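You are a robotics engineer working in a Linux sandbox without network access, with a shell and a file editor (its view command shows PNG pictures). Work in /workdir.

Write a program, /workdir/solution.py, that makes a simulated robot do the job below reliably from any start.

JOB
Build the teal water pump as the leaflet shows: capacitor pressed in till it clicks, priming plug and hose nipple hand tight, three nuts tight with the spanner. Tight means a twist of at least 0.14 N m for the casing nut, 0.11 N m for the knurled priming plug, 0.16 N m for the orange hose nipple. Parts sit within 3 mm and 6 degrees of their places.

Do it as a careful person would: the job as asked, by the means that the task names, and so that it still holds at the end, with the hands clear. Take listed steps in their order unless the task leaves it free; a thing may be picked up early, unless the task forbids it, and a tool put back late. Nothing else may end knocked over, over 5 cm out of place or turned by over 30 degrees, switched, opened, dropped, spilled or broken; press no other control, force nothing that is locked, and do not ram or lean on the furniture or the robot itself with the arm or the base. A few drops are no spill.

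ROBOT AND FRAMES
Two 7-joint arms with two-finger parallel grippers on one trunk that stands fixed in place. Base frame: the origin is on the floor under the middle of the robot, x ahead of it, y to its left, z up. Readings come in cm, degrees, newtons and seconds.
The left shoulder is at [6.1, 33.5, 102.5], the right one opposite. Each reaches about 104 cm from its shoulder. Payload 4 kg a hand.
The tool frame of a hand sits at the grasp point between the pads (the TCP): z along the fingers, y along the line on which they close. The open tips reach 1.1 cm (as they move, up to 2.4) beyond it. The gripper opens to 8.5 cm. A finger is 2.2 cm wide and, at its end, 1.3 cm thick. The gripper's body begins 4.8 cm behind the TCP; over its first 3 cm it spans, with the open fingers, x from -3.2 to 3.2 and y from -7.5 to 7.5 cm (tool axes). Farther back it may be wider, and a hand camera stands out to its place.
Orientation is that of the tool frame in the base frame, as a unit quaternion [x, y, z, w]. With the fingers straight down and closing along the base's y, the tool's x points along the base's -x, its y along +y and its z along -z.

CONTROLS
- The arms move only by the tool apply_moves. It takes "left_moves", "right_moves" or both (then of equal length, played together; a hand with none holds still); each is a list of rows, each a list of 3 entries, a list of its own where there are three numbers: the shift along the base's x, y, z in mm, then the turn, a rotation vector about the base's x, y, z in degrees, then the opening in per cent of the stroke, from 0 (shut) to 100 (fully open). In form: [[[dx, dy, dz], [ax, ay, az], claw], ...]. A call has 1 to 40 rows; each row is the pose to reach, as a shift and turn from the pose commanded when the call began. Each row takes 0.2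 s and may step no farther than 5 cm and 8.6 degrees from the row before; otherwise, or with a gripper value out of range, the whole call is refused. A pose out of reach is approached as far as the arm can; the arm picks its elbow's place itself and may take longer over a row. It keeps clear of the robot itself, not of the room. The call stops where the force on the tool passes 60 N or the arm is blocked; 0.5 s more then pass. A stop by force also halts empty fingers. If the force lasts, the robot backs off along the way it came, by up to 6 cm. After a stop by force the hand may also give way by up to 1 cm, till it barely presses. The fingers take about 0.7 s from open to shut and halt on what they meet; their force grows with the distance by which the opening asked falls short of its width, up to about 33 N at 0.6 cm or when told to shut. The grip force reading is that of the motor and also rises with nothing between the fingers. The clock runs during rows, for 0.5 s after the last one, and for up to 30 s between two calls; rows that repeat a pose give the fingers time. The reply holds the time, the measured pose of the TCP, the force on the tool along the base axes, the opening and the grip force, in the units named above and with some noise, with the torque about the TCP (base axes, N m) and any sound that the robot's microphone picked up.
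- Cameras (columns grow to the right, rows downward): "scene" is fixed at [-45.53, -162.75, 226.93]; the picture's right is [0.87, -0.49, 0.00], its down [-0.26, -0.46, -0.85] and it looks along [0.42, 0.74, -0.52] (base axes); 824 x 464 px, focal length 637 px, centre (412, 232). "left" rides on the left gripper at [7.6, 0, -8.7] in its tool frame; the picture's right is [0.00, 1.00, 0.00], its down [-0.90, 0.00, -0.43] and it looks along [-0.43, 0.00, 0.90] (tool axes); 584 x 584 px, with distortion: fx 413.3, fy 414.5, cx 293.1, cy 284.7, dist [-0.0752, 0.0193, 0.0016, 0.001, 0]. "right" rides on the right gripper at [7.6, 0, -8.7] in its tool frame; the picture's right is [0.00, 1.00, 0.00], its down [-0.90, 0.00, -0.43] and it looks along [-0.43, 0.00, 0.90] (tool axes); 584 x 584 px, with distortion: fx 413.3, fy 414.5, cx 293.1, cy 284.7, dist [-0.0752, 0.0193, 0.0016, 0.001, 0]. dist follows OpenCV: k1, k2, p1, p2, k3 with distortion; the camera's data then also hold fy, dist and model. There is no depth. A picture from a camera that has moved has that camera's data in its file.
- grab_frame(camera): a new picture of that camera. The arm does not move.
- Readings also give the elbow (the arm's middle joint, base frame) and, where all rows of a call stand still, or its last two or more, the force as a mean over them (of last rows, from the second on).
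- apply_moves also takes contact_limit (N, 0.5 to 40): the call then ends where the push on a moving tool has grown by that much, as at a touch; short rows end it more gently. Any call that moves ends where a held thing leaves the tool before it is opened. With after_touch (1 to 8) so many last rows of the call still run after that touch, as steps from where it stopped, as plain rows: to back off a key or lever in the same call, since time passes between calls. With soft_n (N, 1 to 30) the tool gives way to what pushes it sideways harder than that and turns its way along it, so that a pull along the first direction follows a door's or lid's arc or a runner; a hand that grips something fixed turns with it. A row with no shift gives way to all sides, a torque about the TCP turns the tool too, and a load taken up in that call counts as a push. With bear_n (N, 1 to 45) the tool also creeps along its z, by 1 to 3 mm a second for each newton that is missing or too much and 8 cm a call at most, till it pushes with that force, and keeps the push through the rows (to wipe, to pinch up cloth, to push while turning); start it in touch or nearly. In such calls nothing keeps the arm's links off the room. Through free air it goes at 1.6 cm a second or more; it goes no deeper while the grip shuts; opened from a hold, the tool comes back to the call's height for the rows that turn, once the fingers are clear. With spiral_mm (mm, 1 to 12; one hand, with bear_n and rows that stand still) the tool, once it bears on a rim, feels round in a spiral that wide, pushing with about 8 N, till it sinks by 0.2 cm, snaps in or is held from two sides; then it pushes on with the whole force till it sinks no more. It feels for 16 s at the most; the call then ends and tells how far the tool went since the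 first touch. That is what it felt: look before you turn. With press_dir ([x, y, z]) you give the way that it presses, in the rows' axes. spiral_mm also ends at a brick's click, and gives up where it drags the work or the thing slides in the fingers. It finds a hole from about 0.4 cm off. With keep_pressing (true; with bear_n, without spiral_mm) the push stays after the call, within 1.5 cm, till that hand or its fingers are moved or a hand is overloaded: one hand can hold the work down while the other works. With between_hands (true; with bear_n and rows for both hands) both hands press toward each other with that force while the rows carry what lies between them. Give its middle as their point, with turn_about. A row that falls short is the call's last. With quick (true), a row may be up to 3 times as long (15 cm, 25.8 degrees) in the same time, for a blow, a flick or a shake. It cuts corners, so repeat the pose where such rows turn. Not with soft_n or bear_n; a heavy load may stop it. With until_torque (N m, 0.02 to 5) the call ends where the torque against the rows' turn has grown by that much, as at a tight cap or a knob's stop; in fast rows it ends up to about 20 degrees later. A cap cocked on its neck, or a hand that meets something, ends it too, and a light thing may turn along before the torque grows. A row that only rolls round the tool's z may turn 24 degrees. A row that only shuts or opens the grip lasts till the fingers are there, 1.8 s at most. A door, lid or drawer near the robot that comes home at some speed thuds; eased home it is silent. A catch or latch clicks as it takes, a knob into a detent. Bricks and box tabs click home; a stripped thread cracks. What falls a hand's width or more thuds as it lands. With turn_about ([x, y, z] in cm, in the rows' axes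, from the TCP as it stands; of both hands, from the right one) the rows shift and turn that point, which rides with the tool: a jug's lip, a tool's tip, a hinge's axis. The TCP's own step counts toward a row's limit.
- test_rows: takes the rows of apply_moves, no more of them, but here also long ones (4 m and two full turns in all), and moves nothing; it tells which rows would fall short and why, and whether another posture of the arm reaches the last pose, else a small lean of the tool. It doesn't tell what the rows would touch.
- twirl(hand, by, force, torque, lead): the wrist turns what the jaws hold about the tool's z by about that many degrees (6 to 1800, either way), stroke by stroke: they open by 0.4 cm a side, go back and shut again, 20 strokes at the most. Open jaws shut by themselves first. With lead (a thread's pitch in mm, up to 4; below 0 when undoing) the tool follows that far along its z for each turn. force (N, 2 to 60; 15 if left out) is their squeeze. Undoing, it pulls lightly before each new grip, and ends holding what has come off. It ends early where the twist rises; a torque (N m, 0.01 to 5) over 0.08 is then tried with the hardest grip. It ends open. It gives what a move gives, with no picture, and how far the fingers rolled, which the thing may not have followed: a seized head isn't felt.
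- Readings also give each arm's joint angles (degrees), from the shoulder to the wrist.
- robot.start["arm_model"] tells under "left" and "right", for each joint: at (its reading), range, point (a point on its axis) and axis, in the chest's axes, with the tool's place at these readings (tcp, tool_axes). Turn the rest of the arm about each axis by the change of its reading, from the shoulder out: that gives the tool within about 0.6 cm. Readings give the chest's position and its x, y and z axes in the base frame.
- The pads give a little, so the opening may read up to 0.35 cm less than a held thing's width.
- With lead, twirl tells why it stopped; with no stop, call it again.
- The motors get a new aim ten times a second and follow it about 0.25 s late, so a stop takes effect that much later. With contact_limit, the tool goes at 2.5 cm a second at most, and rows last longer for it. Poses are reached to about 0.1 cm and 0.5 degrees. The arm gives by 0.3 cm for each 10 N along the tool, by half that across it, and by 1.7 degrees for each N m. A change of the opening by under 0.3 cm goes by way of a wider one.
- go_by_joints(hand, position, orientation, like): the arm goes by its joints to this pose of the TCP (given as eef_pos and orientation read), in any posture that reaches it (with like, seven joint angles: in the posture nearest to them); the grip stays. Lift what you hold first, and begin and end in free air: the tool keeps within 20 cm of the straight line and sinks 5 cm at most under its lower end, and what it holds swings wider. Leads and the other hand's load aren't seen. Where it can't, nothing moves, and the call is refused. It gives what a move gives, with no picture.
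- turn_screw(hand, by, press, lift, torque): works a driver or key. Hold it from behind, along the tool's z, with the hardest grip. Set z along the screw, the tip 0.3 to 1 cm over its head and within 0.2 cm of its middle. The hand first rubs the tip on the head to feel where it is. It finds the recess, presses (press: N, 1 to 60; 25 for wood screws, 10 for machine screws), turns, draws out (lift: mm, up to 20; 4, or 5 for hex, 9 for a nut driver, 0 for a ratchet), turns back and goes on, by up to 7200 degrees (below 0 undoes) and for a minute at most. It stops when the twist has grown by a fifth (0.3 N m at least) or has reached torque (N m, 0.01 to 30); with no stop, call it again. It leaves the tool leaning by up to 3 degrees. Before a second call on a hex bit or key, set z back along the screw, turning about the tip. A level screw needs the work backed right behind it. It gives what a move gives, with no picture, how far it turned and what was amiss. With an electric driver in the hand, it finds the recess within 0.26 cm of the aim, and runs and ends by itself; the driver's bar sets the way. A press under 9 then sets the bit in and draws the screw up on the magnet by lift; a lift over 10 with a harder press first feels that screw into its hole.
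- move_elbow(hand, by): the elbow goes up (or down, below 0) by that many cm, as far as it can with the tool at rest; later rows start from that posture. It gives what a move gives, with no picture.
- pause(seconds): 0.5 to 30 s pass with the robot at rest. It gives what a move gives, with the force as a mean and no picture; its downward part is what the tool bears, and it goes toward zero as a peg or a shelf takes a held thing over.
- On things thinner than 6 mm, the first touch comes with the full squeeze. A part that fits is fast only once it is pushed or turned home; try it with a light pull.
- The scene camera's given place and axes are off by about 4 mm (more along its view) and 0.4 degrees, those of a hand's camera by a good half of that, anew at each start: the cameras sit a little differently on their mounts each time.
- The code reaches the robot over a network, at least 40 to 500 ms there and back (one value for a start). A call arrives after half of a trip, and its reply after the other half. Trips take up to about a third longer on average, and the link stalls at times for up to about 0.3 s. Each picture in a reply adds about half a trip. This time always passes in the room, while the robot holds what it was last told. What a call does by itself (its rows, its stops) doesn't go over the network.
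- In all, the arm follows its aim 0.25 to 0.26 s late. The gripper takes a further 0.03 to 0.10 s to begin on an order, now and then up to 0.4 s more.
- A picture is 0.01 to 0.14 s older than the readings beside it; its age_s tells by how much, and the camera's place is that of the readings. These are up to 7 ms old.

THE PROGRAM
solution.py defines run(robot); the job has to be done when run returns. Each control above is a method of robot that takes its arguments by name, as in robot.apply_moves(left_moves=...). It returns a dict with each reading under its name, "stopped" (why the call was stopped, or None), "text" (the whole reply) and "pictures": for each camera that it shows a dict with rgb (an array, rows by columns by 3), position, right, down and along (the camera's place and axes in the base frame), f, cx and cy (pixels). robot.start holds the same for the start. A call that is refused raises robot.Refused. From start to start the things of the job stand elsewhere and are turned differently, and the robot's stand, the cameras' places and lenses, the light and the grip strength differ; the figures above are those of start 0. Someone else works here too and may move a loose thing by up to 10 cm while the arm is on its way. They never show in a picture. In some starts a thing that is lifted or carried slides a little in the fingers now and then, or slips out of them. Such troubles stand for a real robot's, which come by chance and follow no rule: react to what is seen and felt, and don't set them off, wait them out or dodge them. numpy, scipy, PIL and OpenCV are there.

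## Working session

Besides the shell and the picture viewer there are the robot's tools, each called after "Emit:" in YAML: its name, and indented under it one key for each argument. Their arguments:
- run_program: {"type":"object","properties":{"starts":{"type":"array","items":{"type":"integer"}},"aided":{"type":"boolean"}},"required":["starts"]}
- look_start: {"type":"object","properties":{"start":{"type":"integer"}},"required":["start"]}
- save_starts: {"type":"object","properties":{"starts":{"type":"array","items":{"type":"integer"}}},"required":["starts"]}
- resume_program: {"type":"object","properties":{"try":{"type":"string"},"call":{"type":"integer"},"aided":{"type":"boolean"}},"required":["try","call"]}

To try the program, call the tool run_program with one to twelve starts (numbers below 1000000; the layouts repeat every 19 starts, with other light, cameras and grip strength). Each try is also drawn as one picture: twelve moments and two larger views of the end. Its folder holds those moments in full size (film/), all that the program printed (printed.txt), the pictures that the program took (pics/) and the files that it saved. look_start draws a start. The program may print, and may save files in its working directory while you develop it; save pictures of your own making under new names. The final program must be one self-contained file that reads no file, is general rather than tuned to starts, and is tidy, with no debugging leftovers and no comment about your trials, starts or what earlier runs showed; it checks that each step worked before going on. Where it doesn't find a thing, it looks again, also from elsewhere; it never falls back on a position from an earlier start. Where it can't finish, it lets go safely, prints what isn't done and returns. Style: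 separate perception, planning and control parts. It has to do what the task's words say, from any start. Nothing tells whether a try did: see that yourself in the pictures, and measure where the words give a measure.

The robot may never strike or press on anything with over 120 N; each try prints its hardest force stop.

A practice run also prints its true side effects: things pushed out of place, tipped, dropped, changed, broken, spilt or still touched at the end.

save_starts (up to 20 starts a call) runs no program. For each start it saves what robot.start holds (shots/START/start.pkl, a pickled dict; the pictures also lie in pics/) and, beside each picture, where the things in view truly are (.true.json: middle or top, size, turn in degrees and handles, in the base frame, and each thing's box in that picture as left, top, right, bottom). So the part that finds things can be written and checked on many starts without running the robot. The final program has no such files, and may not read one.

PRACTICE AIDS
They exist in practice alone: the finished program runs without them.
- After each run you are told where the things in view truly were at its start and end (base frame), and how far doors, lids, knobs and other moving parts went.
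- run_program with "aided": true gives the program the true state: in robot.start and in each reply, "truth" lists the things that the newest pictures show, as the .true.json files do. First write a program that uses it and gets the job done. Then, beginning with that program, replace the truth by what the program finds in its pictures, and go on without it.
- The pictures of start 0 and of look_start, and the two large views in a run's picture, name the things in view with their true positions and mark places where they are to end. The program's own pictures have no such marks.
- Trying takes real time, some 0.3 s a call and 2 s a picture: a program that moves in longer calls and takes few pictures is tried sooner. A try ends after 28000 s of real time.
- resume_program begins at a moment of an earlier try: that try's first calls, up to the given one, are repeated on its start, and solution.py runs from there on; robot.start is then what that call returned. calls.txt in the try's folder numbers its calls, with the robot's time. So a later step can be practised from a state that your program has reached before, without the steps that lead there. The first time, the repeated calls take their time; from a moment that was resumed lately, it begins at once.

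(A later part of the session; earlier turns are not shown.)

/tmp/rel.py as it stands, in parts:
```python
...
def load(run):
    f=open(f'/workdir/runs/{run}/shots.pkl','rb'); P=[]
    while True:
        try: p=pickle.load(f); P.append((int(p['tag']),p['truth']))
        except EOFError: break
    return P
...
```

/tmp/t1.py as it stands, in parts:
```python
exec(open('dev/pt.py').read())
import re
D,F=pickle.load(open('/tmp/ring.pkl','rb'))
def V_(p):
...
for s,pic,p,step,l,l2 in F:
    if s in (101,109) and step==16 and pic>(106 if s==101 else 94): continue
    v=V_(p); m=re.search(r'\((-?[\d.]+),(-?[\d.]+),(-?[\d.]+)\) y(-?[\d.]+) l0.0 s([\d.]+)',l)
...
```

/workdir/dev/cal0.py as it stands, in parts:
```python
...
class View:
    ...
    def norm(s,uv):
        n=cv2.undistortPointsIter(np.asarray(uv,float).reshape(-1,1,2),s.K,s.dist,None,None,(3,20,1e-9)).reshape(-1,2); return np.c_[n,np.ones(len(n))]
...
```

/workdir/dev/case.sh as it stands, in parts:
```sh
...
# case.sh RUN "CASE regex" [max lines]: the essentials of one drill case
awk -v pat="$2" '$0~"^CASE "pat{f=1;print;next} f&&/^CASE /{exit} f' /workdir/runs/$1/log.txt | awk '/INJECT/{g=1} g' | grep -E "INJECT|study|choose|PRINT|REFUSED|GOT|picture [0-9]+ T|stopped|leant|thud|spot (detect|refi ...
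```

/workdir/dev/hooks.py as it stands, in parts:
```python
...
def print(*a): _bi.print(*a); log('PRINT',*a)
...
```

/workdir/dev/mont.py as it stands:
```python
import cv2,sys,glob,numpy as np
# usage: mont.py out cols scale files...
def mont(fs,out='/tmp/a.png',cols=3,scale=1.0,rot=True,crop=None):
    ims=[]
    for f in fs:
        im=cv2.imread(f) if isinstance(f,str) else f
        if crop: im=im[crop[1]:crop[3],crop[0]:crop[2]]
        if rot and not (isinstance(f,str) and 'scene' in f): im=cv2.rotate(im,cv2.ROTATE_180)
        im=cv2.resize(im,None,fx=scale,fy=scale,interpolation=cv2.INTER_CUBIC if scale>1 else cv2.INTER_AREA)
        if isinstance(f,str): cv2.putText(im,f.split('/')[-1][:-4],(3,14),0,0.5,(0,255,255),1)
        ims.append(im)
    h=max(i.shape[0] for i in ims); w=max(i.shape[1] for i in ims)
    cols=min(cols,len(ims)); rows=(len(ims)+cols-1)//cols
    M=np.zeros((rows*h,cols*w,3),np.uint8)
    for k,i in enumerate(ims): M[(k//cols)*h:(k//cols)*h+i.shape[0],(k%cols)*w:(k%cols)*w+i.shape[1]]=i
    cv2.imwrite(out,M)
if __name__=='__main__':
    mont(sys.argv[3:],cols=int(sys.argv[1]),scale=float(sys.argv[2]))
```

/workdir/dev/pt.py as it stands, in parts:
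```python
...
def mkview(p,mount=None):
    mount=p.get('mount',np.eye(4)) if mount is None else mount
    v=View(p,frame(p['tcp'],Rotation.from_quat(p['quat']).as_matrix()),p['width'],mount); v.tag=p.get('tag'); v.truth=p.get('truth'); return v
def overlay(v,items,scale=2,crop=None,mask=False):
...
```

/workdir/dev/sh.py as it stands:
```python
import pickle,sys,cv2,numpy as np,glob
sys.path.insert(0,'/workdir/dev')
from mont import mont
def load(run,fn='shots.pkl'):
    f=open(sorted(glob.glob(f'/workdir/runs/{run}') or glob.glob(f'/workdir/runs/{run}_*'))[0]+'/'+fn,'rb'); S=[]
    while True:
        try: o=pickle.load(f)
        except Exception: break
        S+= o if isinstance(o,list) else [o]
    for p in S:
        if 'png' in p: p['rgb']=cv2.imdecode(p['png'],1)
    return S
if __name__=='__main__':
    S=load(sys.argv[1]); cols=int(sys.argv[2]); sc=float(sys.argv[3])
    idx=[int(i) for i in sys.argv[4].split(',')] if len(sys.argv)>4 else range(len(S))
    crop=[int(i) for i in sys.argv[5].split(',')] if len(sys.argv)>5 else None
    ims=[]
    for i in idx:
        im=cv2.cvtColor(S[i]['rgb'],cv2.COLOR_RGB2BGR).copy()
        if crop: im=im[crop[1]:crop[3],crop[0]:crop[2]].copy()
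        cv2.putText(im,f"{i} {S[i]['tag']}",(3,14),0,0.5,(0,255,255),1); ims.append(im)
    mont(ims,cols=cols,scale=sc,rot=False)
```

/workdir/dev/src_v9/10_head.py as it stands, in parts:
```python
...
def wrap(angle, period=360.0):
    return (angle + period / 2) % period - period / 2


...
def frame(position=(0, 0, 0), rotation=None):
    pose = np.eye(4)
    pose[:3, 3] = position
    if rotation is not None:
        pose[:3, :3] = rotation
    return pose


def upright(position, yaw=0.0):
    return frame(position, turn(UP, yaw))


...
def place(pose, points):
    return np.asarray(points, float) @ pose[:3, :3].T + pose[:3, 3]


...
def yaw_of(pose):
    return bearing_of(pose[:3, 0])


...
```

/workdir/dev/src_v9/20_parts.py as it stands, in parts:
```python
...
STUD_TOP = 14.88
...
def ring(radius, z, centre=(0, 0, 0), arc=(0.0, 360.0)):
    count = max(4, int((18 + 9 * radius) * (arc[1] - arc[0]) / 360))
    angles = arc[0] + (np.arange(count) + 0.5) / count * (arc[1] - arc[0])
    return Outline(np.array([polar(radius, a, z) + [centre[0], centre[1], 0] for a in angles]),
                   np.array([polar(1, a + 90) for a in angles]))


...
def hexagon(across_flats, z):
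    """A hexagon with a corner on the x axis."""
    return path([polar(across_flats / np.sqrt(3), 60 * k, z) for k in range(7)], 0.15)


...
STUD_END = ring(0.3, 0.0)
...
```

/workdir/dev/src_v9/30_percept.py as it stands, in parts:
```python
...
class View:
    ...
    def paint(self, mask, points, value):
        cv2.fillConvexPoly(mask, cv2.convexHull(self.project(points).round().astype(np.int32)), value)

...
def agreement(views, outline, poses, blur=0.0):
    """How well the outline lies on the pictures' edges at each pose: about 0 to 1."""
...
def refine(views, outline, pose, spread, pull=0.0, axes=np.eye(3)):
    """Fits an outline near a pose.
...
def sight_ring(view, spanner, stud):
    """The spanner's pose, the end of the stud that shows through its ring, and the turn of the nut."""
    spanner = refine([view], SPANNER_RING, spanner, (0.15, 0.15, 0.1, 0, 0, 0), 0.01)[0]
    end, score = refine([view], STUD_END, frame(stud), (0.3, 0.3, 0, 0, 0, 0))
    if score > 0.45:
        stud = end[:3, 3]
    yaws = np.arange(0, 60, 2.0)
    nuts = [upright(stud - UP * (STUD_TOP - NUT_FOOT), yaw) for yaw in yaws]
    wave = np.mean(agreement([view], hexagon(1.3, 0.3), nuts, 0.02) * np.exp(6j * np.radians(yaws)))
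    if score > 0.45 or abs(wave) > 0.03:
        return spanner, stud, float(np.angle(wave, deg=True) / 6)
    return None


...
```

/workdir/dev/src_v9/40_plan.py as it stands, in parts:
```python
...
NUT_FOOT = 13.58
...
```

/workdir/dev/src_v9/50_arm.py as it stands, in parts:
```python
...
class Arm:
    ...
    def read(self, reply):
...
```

View /tmp/a.png

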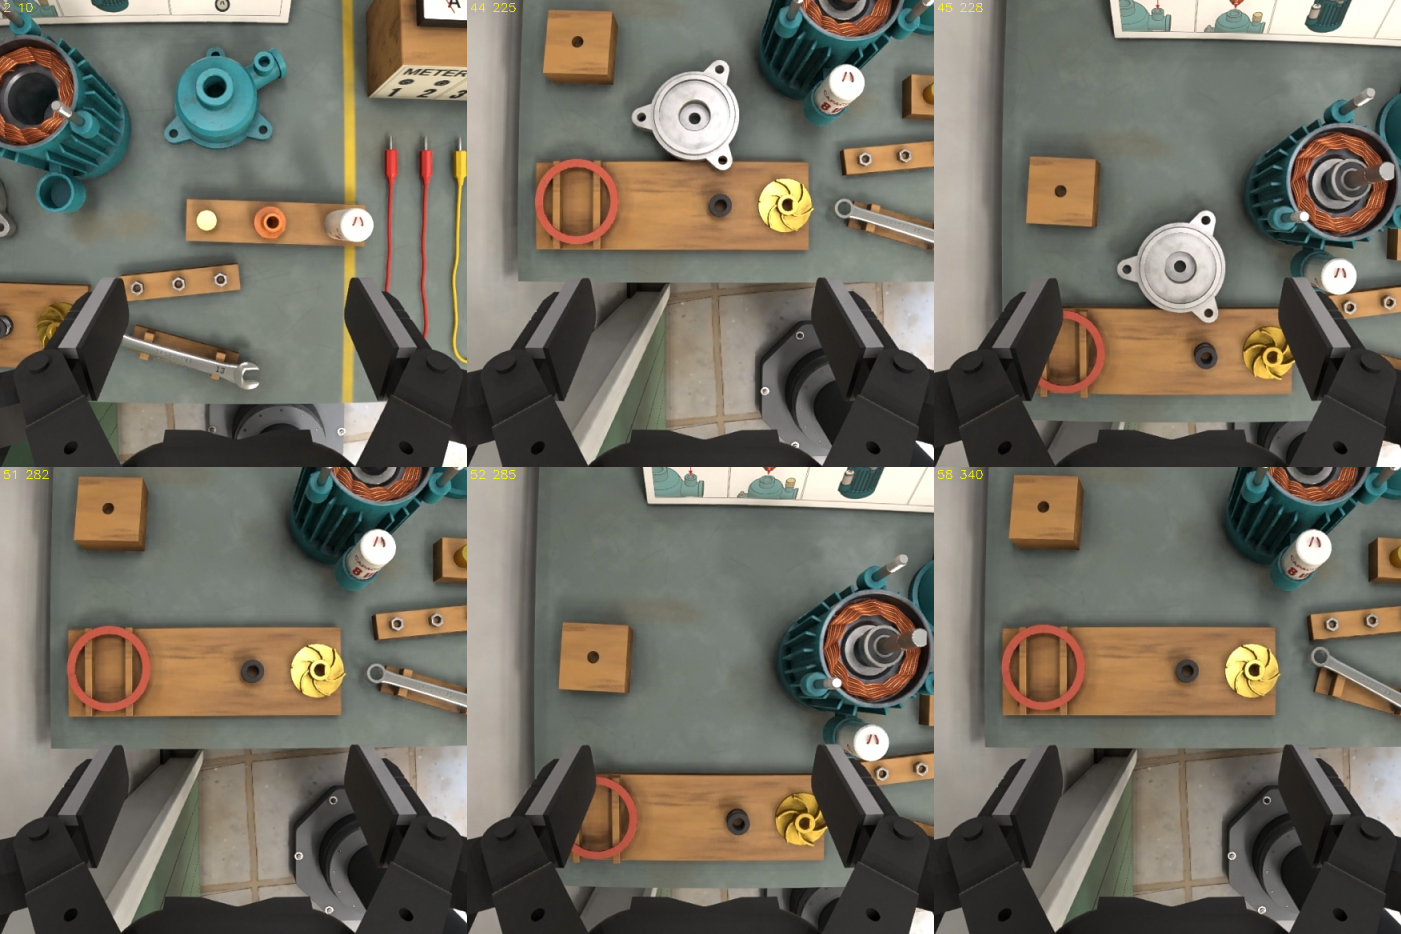

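```bash
cd /workdir && sed -n '332,343p;370,382p;409,420p' runs/034_start105/log.txt | grep -v "picture" | sed -E "s/ apply / /; s/ +t[0-9]+\.[0-9] / /; s/ g[0-9.]+ e[0-9]+//" | cut -c1-200; echo ....; sed -n '769,946p' runs/034_start105/log.txt | grep -E "PRINT|choose_grasp|spot |contact_limit': 5|\] r0.0 c0 |picture|in_hand" | sed -E "s/ apply / /; s/ +t[0-9]+\.[0-9] / /; s/ g[0-9.]+ e[0-9]+//; s/T\[[^]]*\]//" | cut -c1-150 | head -70; sed -n '/^def choose_grasp/,/^def [a-z_]*(/p' dev/src/40_plan.py; sed -n 82,83p dev/src/40_plan.py
```

```text
#308 [2] [0.0,0.0,0.0] r0.0 c58 -> [49.08,14.03,95.0] y0.1 l25.1 F[0.6,0.0,-0.5]M[-0.09,0.01,-0.17] T[0.01,0.01,0.0] w4.92 
#309 [2] [0.3,0.3,47.0] r0.1 c58 -> [48.97,14.0,99.8] y0.1 l25.1 F[0.1,-0.1,0.3] T[0.01,-0.04,0.0] w4.92 
#310 go_by -> [77.62,47.89,99.69] y-132.9 l13.9 F[0.2,-0.6,0.7] T[0.04,0.01,0.02] w4.92 
#311 [36] [7.9,1.1,-178.5] r0.0 c58 {'contact_limit': 12} -> [78.36,48.05,81.77] y-132.9 l13.9 F[-0.1,0.6,-0.4] T[0.01,-0.01,-0.02] w4.92 
#312 [4] [0.0,0.0,-15.0] r0.0 c58 -> [78.33,48.03,80.38] y-132.9 l13.9 F[-0.9,0.6,0.5]M[-0.06,0.12,-0.3] T[0.02,0.0,0.02] w4.92 
#313 [10] [0.0,0.0,-25.0] r0.0 c58 {'contact_limit': 5} -> [78.46,48.14,77.88] y-132.7 l14.0 F[0.0,0.9,1.6] T[0.06,0.04,0.02] w4.96 
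#314 [4] [0.0,0.0,0.0] r0.0 c58 -> [78.4,48.08,77.87] y-132.9 l14.0 F[-1.3,0.5,1.9]M[-0.32,0.49,1.96] T[0.05,0.02,0.0] w4.96 
#315 [4] [-0.1,-0.4,-0.2] r0.0 c58 -> [78.41,48.08,77.88] y-132.9 l14.0 F[-0.3,0.9,1.6]M[-0.3,0.64,1.77] T[0.06,0.01,0.0] w4.96 
#316 [4] [-0.1,-0.4,-0.2] r0.0 c58 -> [78.36,47.99,77.87] y-132.7 l14.0 F[-1.1,0.5,2.1]M[-0.81,0.47,2.51] T[0.09,0.03,0.06] w4.96 
#317 [2] [0.0,0.0,0.0] r0.0 c0 -> [78.36,47.93,78.19] y-132.9 l13.9 F[-1.6,0.8,6.1]M[-1.05,0.28,4.46] T[0.22,0.13,-0.01] w2.9 
#318 [2] [0.0,0.0,0.0] r0.0 c58 -> [78.33,47.88,78.21] y-133.1 l14.2 F[-0.3,-0.7,0.2]M[-0.01,0.02,0.15] T[0.0,-0.02,-0.03] w5.0 
PRINT fitting the end shield: the fingers did not close on it
#349 [2] [0.0,0.0,0.0] r0.0 c58 -> [49.07,14.01,95.02] y-0.2 l25.1 F[0.9,0.9,-1.0]M[-0.02,-0.16,0.0] T[0.01,0.03,0.0] w4.93 
#350 [2] [0.2,0.1,47.0] r0.3 c58 -> [49.02,14.07,99.52] y-0.1 l25.1 F[-0.4,-0.5,0.5] T[0.0,0.03,-0.02] w4.93 
#351 go_by -> [73.61,44.28,99.64] y113.2 l14.0 F[0.0,0.0,-0.4] T[-0.03,-0.04,0.01] w4.93 
#352 [37] [44.3,12.2,-178.7] r0.0 c58 {'contact_limit': 12} -> [78.04,45.48,81.78] y113.2 l14.0 F[0.1,-0.5,0.6] T[0.0,0.01,-0.01] w4.93 
#353 [4] [0.0,0.0,-15.0] r0.0 c58 -> [78.07,45.49,80.26] y113.3 l14.0 F[-0.8,0.5,-0.1]M[0.1,-0.16,-0.05] T[-0.03,0.03,0.0] w4.93 
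#354 [4] [-0.3,-0.2,0.4] r0.0 c58 -> [78.06,45.5,80.36] y113.3 l14.0 F[0.8,-0.3,-0.8]M[-0.03,0.18,0.07] T[0.03,-0.04,-0.01] w4.93 
#355 [4] [-0.3,-0.3,-0.2] r0.0 c58 -> [78.01,45.39,80.37] y113.3 l14.0 F[0.0,-0.3,1.2]M[-0.06,0.06,0.06] T[-0.03,0.01,0.01] w4.93 
#356 [11] [0.6,0.5,-25.1] r0.0 c58 {'contact_limit': 5} -> [77.87,45.41,77.77] y113.3 l14.0 F[-0.5,0.4,0.8] T[0.01,0.0,0.0] w4.93 
#357 [4] [0.0,0.0,0.0] r0.0 c58 -> [77.88,45.41,77.82] y113.3 l14.0 F[0.4,-0.2,0.1]M[-0.01,0.0,0.04] T[-0.03,0.0,-0.04] w4.93 
#358 [4] [0.8,0.2,0.0] r0.0 c58 -> [78.02,45.43,77.82] y113.3 l14.0 F[-0.2,0.0,-0.7]M[-0.36,-0.13,-0.29] T[0.0,-0.03,0.03] w4.93 
#359 [2] [0.0,0.0,0.0] r0.0 c0 -> [78.02,45.43,77.83] y113.3 l14.0 F[-0.3,0.4,0.4]M[0.17,0.0,0.08] T[0.0,0.0,0.0] w0.0 
#360 [2] [0.0,0.0,0.0] r0.0 c58 -> [78.02,45.43,77.83] y113.3 l14.0 F[-0.5,0.2,0.2]M[-0.25,-0.17,0.16] T[-0.01,-0.01,-0.02] w5.0 
PRINT fitting the end shield: the fingers did not close on it
#391 [2] [0.0,0.0,0.0] r0.0 c58 -> [49.08,14.0,94.98] y0.2 l25.1 F[0.2,0.8,-0.5]M[-0.14,0.29,-0.13] T[0.03,0.03,0.02] w5.0 
#392 [2] [0.3,0.0,47.0] r0.2 c58 -> [49.17,14.15,99.84] y0.2 l25.1 F[-0.7,-0.4,-0.1] T[0.0,-0.03,-0.01] w5.0 
#393 go_by -> [71.67,52.39,99.69] y-126.6 l13.6 F[0.5,-0.1,-0.3] T[0.05,-0.02,0.01] w5.0 
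#394 [36] [0.0,0.0,-178.6] r0.0 c58 {'contact_limit': 12} -> [71.7,52.36,81.75] y-127.0 l13.7 F[-0.8,-0.4,-0.2] T[-0.03,-0.02,-0.02] w5.0 
#395 [4] [0.0,0.0,-15.0] r0.0 c58 -> [71.66,52.32,80.3] y-127.1 l13.6 F[0.3,0.3,0.5]M[-0.18,-0.13,-0.34] T[0.0,0.02,-0.05] w5.0 
#396 [10] [0.0,0.0,-25.0] r0.0 c58 {'contact_limit': 5} -> [71.7,52.34,77.83] y-127.1 l13.6 F[-0.3,0.0,0.1] T[0.0,0.0,0.01] w5.0 
#397 [4] [0.0,0.0,0.0] r0.0 c58 -> [71.7,52.34,77.86] y-127.1 l13.6 F[-0.5,-0.2,0.8]M[0.03,0.1,0.01] T[-0.03,-0.01,0.02] w5.0 
#398 [2] [0.0,0.0,0.0] r0.0 c0 -> [71.7,52.34,77.88] y-127.1 l13.6 F[-0.5,-0.2,-0.4]M[-0.21,-0.05,0.49] T[-0.04,-0.02,-0.01] w3.47 
#399 [3] [0.0,0.0,30.0] r0.0 c0 -> [71.72,52.41,80.76] y-127.1 l13.5 F[0.4,-0.2,-2.9] T[0.06,0.07,0.01] w3.47 
#400 [7] [0.5,0.7,188.6] r0.3 c0 -> [71.75,52.46,99.76] y-127.1 l13.5 F[-0.3,-0.5,-4.3] T[0.07,0.07,0.0] w3.47 
#401 go_by -> [73.86,53.84,99.3] y-93.7 l17.8 F[0.3,-0.5,0.0] T[-0.03,0.01,-0.03] w0.01 heard: thud | stopped (left hand): the held thing left the tool; the commanded pose is now the measured one
PRINT fitting the end shield: it slipped out of the fingers
....
#771 picture 132 
#774 picture 133 
#777 picture 134 
#780 picture 135 
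    fetch choose_grasp (np.float64(90.0), 0.0)
#785 picture 136 
    spot refine (57.90,47.64,75.86) y179.9 l10.9 d[ 0.03 -0.01  0.  ] dy0.0 s0.84
#787 [6] [0.3,2.7,-14.2] r0.0 c20 {'contact_limit': 5} -> [61.85,47.2,78.25] y89.8 l10.8 F[0.1,0.7,1.0]  w1.71 stopped in row 6 (left hand): the force
#788 [2] [0.0,0.0,0.0] r0.0 c0 -> [61.89,47.15,78.39] y89.8 l10.8 F[0.0,-0.8,3.3]M[-0.32,-0.41,1.55]  w0.01 
PRINT fitting the gasket: the fingers did not close on it
    fetch choose_grasp (np.float64(65.0), 0.0)
#796 picture 137 
    spot refine (58.09,48.03,75.86) y155.3 l10.9 d[0.2  0.39 0.  ] dy0.0 s0.15
PRINT fitting the gasket: it was not where it had been
#803 picture 138 
#808 picture 139 
#813 picture 140 
#817 picture 141 
#820 picture 142 
#823 picture 143 
#826 picture 144 
    fetch choose_grasp (np.float64(50.0), 0.0)
#831 picture 145 
    spot detect gasket (58.24,49.40,76.01) y0.0 l0.0 s0.79
#833 [6] [0.0,0.0,-14.5] r0.0 c20 {'contact_limit': 5} -> [61.31,46.95,78.39] y50.2 l0.1 F[-0.3,-0.8,0.3]  w1.68 stopped in row 6 (left hand): the for
#834 [2] [0.0,0.0,0.0] r0.0 c0 -> [61.32,46.95,78.44] y50.2 l0.1 F[-0.5,-0.1,0.7]M[-0.13,-0.13,1.04]  w0.0 
PRINT fitting the gasket: the fingers did not close on it
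    fetch choose_grasp (np.float64(0.0), 0.0)
#842 picture 146 
    spot detect gasket (58.78,49.11,76.01) y0.0 l0.0 s0.32
PRINT fitting the gasket: it was not where it had been
    fetch choose_grasp (np.float64(55.0), 0.0)
#849 picture 147 
    spot detect gasket (58.73,49.02,76.01) y0.0 l0.0 s0.33
#851 [6] [0.0,0.0,-14.5] r0.0 c20 {'contact_limit': 5} -> [62.01,46.7,78.39] y54.9 l0.1 F[-1.0,-0.4,0.4]  w1.7 stopped in row 6 (left hand): the force
#852 [2] [0.0,0.0,0.0] r0.0 c0 -> [62.0,46.7,78.38] y54.9 l0.1 F[-0.9,-0.7,0.5]M[-0.38,0.01,-0.05]  w0.0 
PRINT fitting the gasket: the fingers did not close on it
    fetch choose_grasp (np.float64(30.0), 0.0)
#860 picture 148 
    spot detect gasket (58.64,49.09,76.01) y0.0 l0.0 s0.34
#862 [6] [0.0,0.0,-14.5] r0.0 c20 {'contact_limit': 5} -> [60.61,45.6,77.96] y29.9 l0.0 F[-0.1,-0.3,-1.0]  w1.68 
#864 [2] [0.0,0.0,0.0] r0.0 c0 -> [60.62,45.61,77.99] y30.0 l0.0 F[0.5,0.2,-0.7]M[0.12,-0.06,0.08]  w0.01 
PRINT fitting the gasket: the fingers did not close on it
    fetch choose_grasp (np.float64(0.0), 0.0)
#872 picture 149 
    spot detect gasket (58.64,49.14,76.01) y0.0 l0.0 s0.30
#874 [6] [0.0,0.0,-14.5] r0.0 c20 {'contact_limit': 5} -> [58.65,45.15,78.06] y0.0 l0.1 F[0.7,0.2,-1.0]  w1.69 
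#876 [2] [0.0,0.0,0.0] r0.0 c0 -> [58.65,45.15,78.08] y-0.0 l0.2 F[0.2,0.0,0.7]M[-0.15,0.07,0.2]  w0.01 
PRINT fitting the gasket: the fingers did not close on it
    fetch choose_grasp (np.float64(-25.0), 0.0)
#884 picture 150 
    spot detect gasket (58.95,48.98,76.01) y0.0 l0.0 s0.34
#886 [6] [0.0,0.0,-14.5] r0.0 c20 {'contact_limit': 5} -> [57.22,45.43,78.0] y-25.1 l0.1 F[-0.2,0.8,0.5]  w1.68 
#889 [2] [0.0,0.0,0.0] r0.0 c0 -> [57.3,45.31,78.03] y-25.1 l0.3 F[0.3,-0.3,0.2]M[-0.12,-0.08,-0.05]  w0.0 
PRINT fitting the gasket: the fingers did not close on it
    fetch choose_grasp (np.float64(80.0), 0.0)
#897 picture 151 
    spot detect gasket (58.74,48.92,76.01) y0.0 l0.0 s0.37
#899 [6] [0.0,0.0,-14.5] r0.0 c20 {'contact_limit': 5} -> [62.58,48.26,78.4] y79.8 l0.2 F[-1.0,0.4,0.5]  w1.66 stopped in row 6 (left hand): the force
#900 [2] [0.0,0.0,0.0] r0.0 c0 -> [62.65,48.19,78.39] y79.8 l0.2 F[0.4,0.3,0.0]M[0.11,-0.12,-0.04]  w0.0 
PRINT fitting the gasket: the fingers did not close on it
    fetch choose_grasp (np.float64(-50.0), 0.0)
#908 picture 152 
    spot detect gasket (58.59,48.73,76.01) y0.0 l0.0 s0.36
#910 [6] [0.0,0.0,-14.5] r0.0 c20 {'contact_limit': 5} -> [55.54,46.09,78.0] y-50.1 l0.1 F[0.8,0.4,0.3]  w1.66 
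#913 [2] [0.0,0.0,0.0] r0.0 c0 -> [55.54,46.09,78.02] y-50.1 l0.1 F[-0.1,0.4,0.1]M[0.03,-0.16,-0.04]  w0.79 
#914 [3] [0.0,0.0,30.0] r0.0 c0 -> [55.49,46.15,81.11] y-49.9 l0.1 F[0.7,0.2,-0.8]  w0.79 
#916 picture 153 
    check_hold in_hand gasket (58.23,49.02,79.34) y40.0 l10.8 change p[-0.1   0.37  0.3 ] r[10.6 -2.   0.2] s0.43
#920 picture 154 
def choose_grasp(kinematics, grip, pose, obstacles, goal=None, period=0.0, shun=(), ground=None):
    """The hand's yaw and lean for taking a part, so that it can also be brought to a goal.

    shun: grasps that have failed.
    ground: what stands round a part that is not on its holder.
    """
    foot, opening, options = pose[:3, 3], grip.width + grip.spare, []
    heading = kinematics.heading(foot) if period else max(0.0, kinematics.heading(foot))
    for lean in (0, 6, 12, 20):
        tilt, yaws = grip.tilt + lean, grip.yaws(pose)
        levels = [grip.pose(foot, yaw, tilt) for yaw in yaws]
        hands = np.array([hand_points(tipping(pose) @ level, opening) for level in levels])
        overlaps = ground.overlap(hands) if ground else np.zeros(len(yaws))
        for yaw, level, hand, overlap in zip(yaws, levels, hands, overlaps - overlaps.min()):
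            grasp = tipping(pose) @ level
            poses = [raised(grasp, 4)]
            cost = 2000 * (lean + overlap) + wrap(yaw - heading * bool(tilt)) ** 2
            cost += 2e4 * (hand_points(level, opening)[:, 2].min() - hand[:, 2].min())
            if goal is not None and period:
                carried = upright(goal[:3, 3], yaw_of(pose) + wrap(yaw_of(goal) - yaw_of(pose), period))
                poses.append(raised(carried @ inverse(pose) @ grasp, 3))
                cost += yaw_of(poses[1]) ** 2
            if all(kinematics.reaches(p) and abs(yaw_of(p)) < 125 for p in poses):
                cost += 1e5 * max(0.0, 0.6 - clearance(grasp, opening, obstacles))
                cost += 5e4 * sum(abs(wrap(yaw - yaw_of(other), 180)) < 25 for other in shun)
                options.append((cost, yaw, tilt))
        for cost, yaw, tilt in sorted(options)[:6]:
            grasp = tipping(pose) @ grip.pose(foot, yaw, tilt)
            if (cost < 2000 * (lean + 6) or lean == 20) and kinematics.can_descend(grasp, foot[2] + 22):
                return yaw, tilt
    raise Failed("it lies out of the arm's reach")


class Ground:
    """How high things stand on the bench: the holders, the known things, and the walls."""

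    def __init__(self, maps, earlier, bodies, bench):
        def shows(test, pictures):
            return np.any([test(image) & clear for image, clear in pictures], 0)

        holders = ~shows(is_mat, maps) & (~shows(is_mat, earlier) | shows(is_wood, maps))
        heights = 1.5 * cv2.medianBlur(holders.astype(np.uint8), 5)
        heights[MAP_XS > 88.0] = heights[:, MAP_YS > 60.0] = 99.0
        self.bench, self.tops = bench, bench + heights
        for points in (*bodies, TEST_PANEL + UP * bench):
            self.add(points)

    def add(self, points):
        hull = cv2.convexHull(self.cells(points)[:, ::-1].astype(np.int32))
        patch = cv2.fillConvexPoly(np.zeros_like(self.tops), hull, points[:, 2].max())
        self.tops = np.maximum(self.tops, cv2.dilate(patch, np.ones((7, 7))))

    @staticmethod
    def cells(points):
        cells = np.round((points[..., :2] - [MAP_XS[0], MAP_YS[0]]) / MAP_STEP).astype(int)
        return np.clip(cells, 0, [len(MAP_XS) - 1, len(MAP_YS) - 1])

    def overlap(self, points):
        """How deep points reach into things, summed."""
        cells = self.cells(points)
        return np.clip(self.tops[cells[..., 0], cells[..., 1]] + 0.1 - points[..., 2], 0, 2).sum(-1)


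@dataclass
class Lift:
    """A way to take a fallen part, and the lean of the hand that sets it down again."""
    grasp: np.ndarray
    width: float
    tilt: float
    cost: float

    def points(self, pose):
        return np.vstack([hand_points(pose, self.width + LIFT_SPARE), place(pose, box_points(HAND_WRIST, 5))])


def waist(part, pose):
GASKET_SEAT = Seat(GASKET, Grip(1.0, -0.45, spare=0.7, offset=(0, -4.0), yaw=-90, period=360),
                   UP * 12.4, 13.9, look=GASKETED, reach=14.15)
```

```bash
cd /workdir && sed -i 's/if s in (101,109) and step==16/if step==8: continue\n    if s in (101,109) and step==16/' /tmp/t1.py && (python3 /tmp/t1.py > /tmp/t1.out 2>&1 &) ; cat > /tmp/t2.py <<'E'
exec(open('dev/pt.py').read())
import re
D,F=pickle.load(open('/tmp/ring.pkl','rb'))
def V_(p):
    p=dict(p); p['rgb']=cv2.imdecode(p['png'],1); return mkview(p)
print('NUT_FOOT',NUT_FOOT)
NUTTED=STUD_END+hexagon(1.3,NUT_FOOT+0.58-STUD_TOP)
def joint(view,spanner,stud):
    hole=copy.copy(view); hole.clear,hole.fields=np.zeros_like(view.clear),{}
    hole.paint(hole.clear,place(spanner,ring(0.64,0.8).points),1.0)
    steps=np.arange(-0.4,0.41,0.05)
    options=[upright(stud+[x,y,0],yaw) for x,y,yaw in itertools.product(steps,steps,range(0,60,5))]
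    pose=options[agreement([hole],NUTTED,options,0.02).argmax()]
    return refine([hole],NUTTED,pose,(0.05,0.05,0,0,0,4))
out=[];ims=[]
for s,pic,p,sp,stud,l in D:
    v=V_(p)
    end,score=refine([v],STUD_END,frame(stud),(0.3,0.3,0,0,0,0))
    old=sight_ring(v,sp,stud)
    pose,sc=joint(v,sp,stud)
    d=np.linalg.norm((pose-end)[:2,3]); dy=wrap(yaw_of(pose)-old[2],60) if old else np.nan
    out.append((score,sc,d,dy))
    if old is None or score<=0.45 or d>0.1 or abs(dy)>7:
        print(s,pic,f'stud {score:.2f} joint {sc:.2f} d {d:.2f} dy {dy:.1f} shift',np.round(pose[:2,3]-stud[:2],2))
        im=overlay(v,[(NUTTED,pose)],3,200); cv2.putText(im,f'{s}/{pic}',(2,14),0,0.5,(0,255,255),1); ims.append(im)
o=np.array(out); print('joint score pct',np.percentile(o[:,1],[0,2,10,50]).round(2),'d',np.percentile(o[:,2],[50,90,98]).round(3),'dy',np.nanpercentile(o[:,3],[2,10,50,90,98]).round(1))
ims=ims[:32]; ims+=[ims[0]*0]*(-len(ims)%8)
cv2.imwrite('/tmp/a.png',np.vstack([np.hstack(ims[i:i+8]) for i in range(0,len(ims),8)]))
E
time python3 /tmp/t2.py | tail -45; cat /tmp/t1.out | awk '{printf "%s/%s o%s n%s %s; ", $1,$2,$6,$11,$14; if(NR%6==0) print ""}'
```

```text
NUT_FOOT 13.58
100 77 stud 0.42 joint 0.42 d 0.02 dy 0.4 shift [0.02 0.  ]
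100 87 stud 0.33 joint 0.36 d 0.19 dy nan shift [-0.21 -0.36]
100 97 stud 0.43 joint 0.36 d 0.10 dy -0.7 shift [0.04 0.03]
100 98 stud 0.44 joint 0.36 d 0.01 dy -0.8 shift [0.05 0.03]
100 101 stud 0.39 joint 0.37 d 0.11 dy -0.8 shift [-0.04 -0.02]
100 103 stud 0.39 joint 0.35 d 0.13 dy 0.5 shift [-0.01 -0.04]
100 104 stud 0.40 joint 0.39 d 0.02 dy 0.0 shift [ 0.06 -0.01]
100 107 stud 0.41 joint 0.40 d 0.00 dy -1.0 shift [ 0.03 -0.02]
100 109 stud 0.41 joint 0.38 d 0.01 dy -3.4 shift [0.   0.04]
100 110 stud 0.40 joint 0.39 d 0.12 dy -0.8 shift [0.   0.01]
100 112 stud 0.44 joint 0.40 d 0.03 dy 1.6 shift [ 0.   -0.01]
100 115 stud 0.34 joint 0.42 d 0.12 dy 2.0 shift [0.05 0.  ]
100 116 stud 0.41 joint 0.38 d 0.01 dy -2.7 shift [0.03 0.02]
100 117 stud 0.41 joint 0.42 d 0.03 dy 0.4 shift [0.03 0.  ]
100 119 stud 0.38 joint 0.40 d 0.11 dy 1.2 shift [0.02 0.01]
100 120 stud 0.34 joint 0.37 d 0.06 dy -0.6 shift [0.06 0.  ]
100 122 stud 0.33 joint 0.39 d 0.06 dy 0.3 shift [ 0.04 -0.  ]
100 127 stud 0.43 joint 0.39 d 0.00 dy -2.7 shift [0.01 0.02]
101 101 stud 0.38 joint 0.39 d 0.20 dy nan shift [-0.28 -0.09]
102 99 stud 0.39 joint 0.42 d 0.06 dy -12.5 shift [ 0.04 -0.04]
105 210 stud 0.43 joint 0.48 d 0.08 dy -3.2 shift [-0.08 -0.08]
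107 82 stud 0.41 joint 0.36 d 0.15 dy nan shift [ 0.   -0.03]
109 88 stud 0.51 joint 0.40 d 0.14 dy -1.5 shift [-0.09 -0.06]
109 89 stud 0.43 joint 0.44 d 0.14 dy nan shift [-0.11 -0.05]
joint score pct [0.35 0.37 0.42 0.57] d [0.008 0.024 0.124] dy [-4.  -3.  -0.2  3.6  4.6]
100/59 o55.5 n-64.8 0.5; 100/63 o54.9 n-65.4 0.53; 100/67 o54.6 n-65.6 0.51; 100/88 o5.1 n-67.6 0.5; 100/90 o52.2 n-67.6 0.43; 100/91 o53.8 n-66.1 0.46; 
100/139 o53.6 n-66.4 0.53; 100/144 o53.6 n-66.5 0.46; 101/68 o55.7 n-64.5 0.59; 101/72 o55.3 n-64.9 0.58; 101/76 o54.7 n-65.4 0.56; 101/102 o-6.3 n-67.0 0.53; 
101/104 o52.6 n-66.5 0.45; 101/105 o52.8 n-66.9 0.48; 101/106 o52.8 n-66.9 0.48; 102/71 o55.6 n-64.4 0.59; 102/75 o54.7 n-65.4 0.56; 102/79 o54.7 n-65.5 0.55; 
102/110 o53.5 n-66.4 0.55; 102/115 o53.5 n-66.5 0.48; 103/59 o55.7 n-64.6 0.57; 103/63 o55.2 n-65.0 0.56; 103/67 o54.9 n-65.3 0.55; 103/92 o54.2 n-65.8 0.58; 
103/97 o54.0 n-66.0 0.51; 104/59 o56.9 n-63.1 0.54; 104/63 o55.7 n-64.4 0.54; 104/67 o55.6 n-64.6 0.54; 104/118 o54.4 n-65.5 0.54; 104/123 o54.1 n-65.9 0.48; 
105/191 o55.3 n-64.8 0.56; 105/195 o54.5 n-65.6 0.53; 105/199 o54.4 n-65.8 0.52; 105/242 o54.0 n-66.0 0.53; 105/247 o53.7 n-66.3 0.47; 106/118 o57.6 n-62.5 0.61; 
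106/130 o57.1 n-63.0 0.58; 106/134 o56.9 n-63.2 0.57; 106/169 o56.3 n-63.7 0.58; 106/182 o56.3 n-63.8 0.52; 107/61 o56.6 n-63.4 0.55; 107/65 o56.2 n-64.1 0.54; 
107/69 o55.7 n-64.4 0.54; 107/83 o-2.8 n-64.4 0.54; 107/85 o55.8 n-64.3 0.48; 107/86 o55.9 n-64.2 0.52; 107/113 o54.7 n-65.3 0.54; 107/118 o54.9 n-65.2 0.49; 
108/59 o56.1 n-64.1 0.57; 108/63 o56.1 n-64.3 0.54; 108/67 o55.7 n-64.5 0.55; 108/88 o55.4 n-64.6 0.56; 108/93 o55.2 n-64.9 0.48; 109/61 o54.7 n-65.5 0.55; 
109/65 o53.7 n-66.4 0.52; 109/69 o53.7 n-66.5 0.49; 109/71 o53.7 n-66.6 0.5; 109/76 o53.7 n-66.5 0.5; 109/90 o-5.5 n-66.5 0.46; 109/92 o54.3 n-65.9 0.43; 
109/93 o54.3 n-65.9 0.43; 109/94 o54.2 n-65.9 0.42; 111/77 o57.0 n-63.0 0.58; 111/81 o56.7 n-63.5 0.54; 111/85 o56.5 n-63.9 0.54; 111/131 o55.0 n-65.0 0.55; 
111/136 o54.8 n-65.1 0.47; real	2m27.155s
user	2m18.744s
sys	0m6.266s
```

View /tmp/a.png

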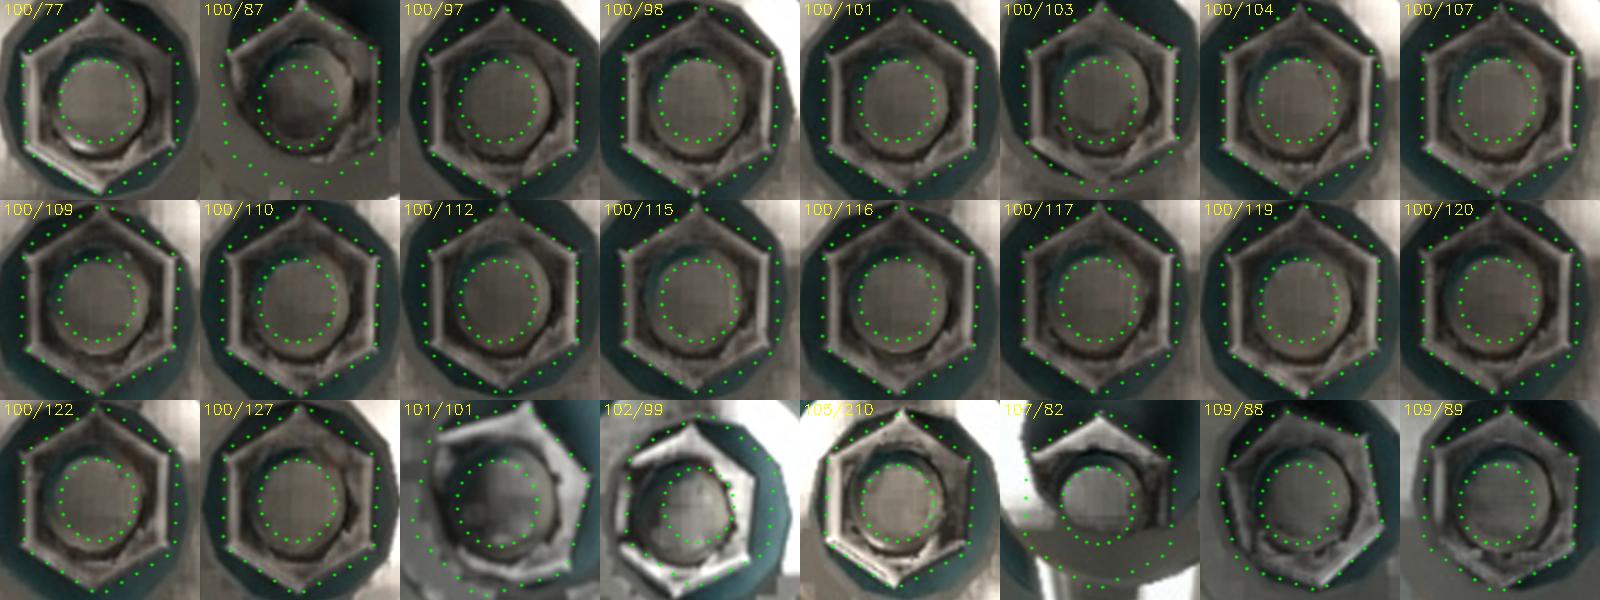

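```bash
cd /workdir && grep -nE "PRINT|TURNED|^STEP (1[3-9])" runs/034_start100/log.txt | cut -c1-150; awk '/^STEP 16/{f=1} f&&/  twist|pull |sight_ring corner/{if($1=="twist") printf "%s ",$2; else if ($1=="pull") printf "[%s]\n",$2}' runs/034_start100/log.txt | cut -c1-200 | head -24; echo; grep -nE "PRINT|find_pump refine|^STEP (1[7-9])|overview refine" runs/034_start106/log.txt | cut -c1-150 | tail -22; grep -nE "PRINT" runs/034_start111/log.txt | cut -c1-150
```

```text
831:STEP 13 tightening nut 1 call 660 t1435.2 real 3089 cpu 128
980:    tighten TURNED [45.0] call 742 real 3367
981:STEP 14 tightening nut 2 call 742 t1557.5 real 3367 cpu 133
1131:    tighten TURNED [45.0, 54.0] call 816 real 3730
1132:STEP 15 tightening nut 3 call 816 t1674.5 real 3730 cpu 136
1266:    tighten TURNED [45.0, 54.0, 43.5] call 883 real 4020
1267:STEP 16 going over the nuts again call 883 t1776.5 real 4020 cpu 141
1282:PRINT going over the nuts again: the stud doesn't show through the ring
1999:PRINT going over the nuts again: it doesn't get tight
2072:    tighten TURNED [45.0, 54.0, 43.5, 460.5] call 1316 real 4927
2126:    tighten TURNED [45.0, 54.0, 43.5, 460.5, 6.0] call 1345 real 5008
2186:    tighten TURNED [45.0, 54.0, 43.5, 460.5, 6.0, 9.0] call 1377 real 5098
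2187:STEP 17 putting the spanner back call 1377 t2511.9 real 5098 cpu 166
2197:STEP 18 screwing in the priming plug call 1386 t2535.4 real 5119 cpu 166
2244:STEP 19 screwing in the hose nipple call 1426 t2698.6 real 5398 cpu 169
2295:PRINT The pump is built.
2297:PRINT rss 421 real 5684 calls 1471 t 2875.4 cpu 172
0.042 -0.040 0.026 0.010 0.036 0.016 0.014 -0.027 -0.010 0.022 -0.059 0.004 -0.020 -0.044 0.024 -0.021 [False]
0.027 0.004 0.019 -0.016 -0.006 0.052 -0.037 0.003 -0.021 -0.026 -0.010 -0.025 -0.007 0.007 0.045 -0.017 [False]
0.005 0.038 -0.044 0.008 0.010 -0.006 0.019 -0.000 0.005 -0.028 -0.003 -0.010 -0.003 0.020 -0.003 -0.014 [False]
-0.004 0.010 -0.042 -0.013 0.023 -0.022 0.012 0.033 -0.002 0.007 -0.006 0.002 0.022 -0.007 0.003 0.024 [False]
-0.001 -0.009 0.023 -0.012 -0.013 0.010 0.007 0.003 -0.006 -0.033 -0.039 0.010 0.006 -0.008 -0.015 -0.036 [False]
-0.044 0.002 0.027 -0.007 0.018 -0.006 -0.024 0.019 -0.004 -0.006 0.015 -0.039 0.013 0.007 -0.019 -0.019 [False]
0.009 0.039 0.002 -0.015 0.023 0.041 -0.014 -0.008 0.005 -0.010 -0.010 0.004 0.006 0.009 -0.010 -0.018 [False]
-0.015 -0.034 0.008 -0.046 -0.031 -0.012 -0.029 -0.022 -0.013 0.039 0.045 -0.015 0.011 -0.041 0.009 0.007 [False]
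-0.005 0.004 0.011 0.026 -0.006 -0.008 -0.005 0.019 -0.016 0.001 -0.003 -0.003 -0.024 0.004 0.010 -0.016 [False]
-0.017 -0.000 -0.035 0.016 0.009 0.015 0.056 0.010 -0.020 0.001 -0.015 0.010 -0.011 0.027 -0.001 -0.045 [False]
0.013 -0.003 0.189 0.315 0.289 [True]
0.079 0.002 0.029 0.345 0.258 [True]
-0.023 -0.019 0.188 0.229 0.316 0.213 [True]
-0.019 

510:    overview refine (73.78,30.47,74.03) y-0.0 l0.0 d[0.01 0.   0.  ] dy-0.0 s0.60
562:    overview refine (73.75,30.45,74.03) y-0.0 l0.0 d[-0.01 -0.02  0.  ] dy0.1 s0.60
579:    find_pump refine (74.25,31.79,74.03) y-30.2 l0.0 d[ 0. -0.  0.] dy-0.0 s0.58
593:    find_pump refine (70.34,35.77,74.03) y-62.5 l0.0 d[-0. -0.  0.] dy0.0 s0.57
628:    overview refine (70.31,35.80,74.03) y-62.5 l0.0 d[0.   0.08 0.  ] dy0.0 s0.55
637:PRINT running down nut 1: it was not where it had been
710:    find_pump refine (70.31,35.77,74.03) y-62.4 l0.0 d[-0.  0.  0.] dy-0.0 s0.60
781:PRINT running down nut 2: it was not where it had been
828:    find_pump refine (70.28,35.74,74.03) y-62.9 l0.0 d[-0.  0.  0.] dy-0.0 s0.57
893:    find_pump refine (70.31,35.74,74.03) y-63.1 l0.0 d[0. 0. 0.] dy-0.0 s0.55
948:    overview refine (70.38,35.72,74.03) y-62.8 l0.0 d[ 0.07 -0.02  0.  ] dy0.3 s0.49
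1382:STEP 17 putting the spanner back call 1101 t2509.5 real 4521 cpu 272
1393:STEP 18 screwing in the priming plug call 1111 t2538.5 real 4548 cpu 273
1401:PRINT screwing in the priming plug: it was not where it had been
1449:    find_pump refine (70.31,35.73,74.03) y-63.7 l0.0 d[0. 0. 0.] dy0.0 s0.57
1477:    overview refine (70.35,35.76,74.03) y-63.8 l0.0 d[0.04 0.03 0.  ] dy-0.1 s0.43
1479:STEP 19 screwing in the hose nipple call 1194 t2800.5 real 4909 cpu 280
1486:PRINT screwing in the hose nipple: it was not where it had been
1530:    find_pump refine (70.31,35.77,74.03) y-63.8 l0.0 d[-0.  0.  0.] dy-0.1 s0.50
1559:    overview refine (70.43,35.82,74.03) y-64.9 l0.0 d[0.12 0.05 0.  ] dy-1.2 s0.32
1561:PRINT The pump is built.
1563:PRINT rss 433 real 5303 calls 1274 t 3070.2 cpu 294
140:PRINT fitting the bearing: it slipped out of the fingers
142:PRINT fitting the bearing: a move was cut short
448:PRINT fitting the casing: the pump doesn't follow to its working place
1265:PRINT tightening nut 3: the spanner has shifted in the fingers
1785:PRINT The pump is built.
1787:PRINT rss 422 real 5617 calls 1241 t 2635.8 cpu 176
```

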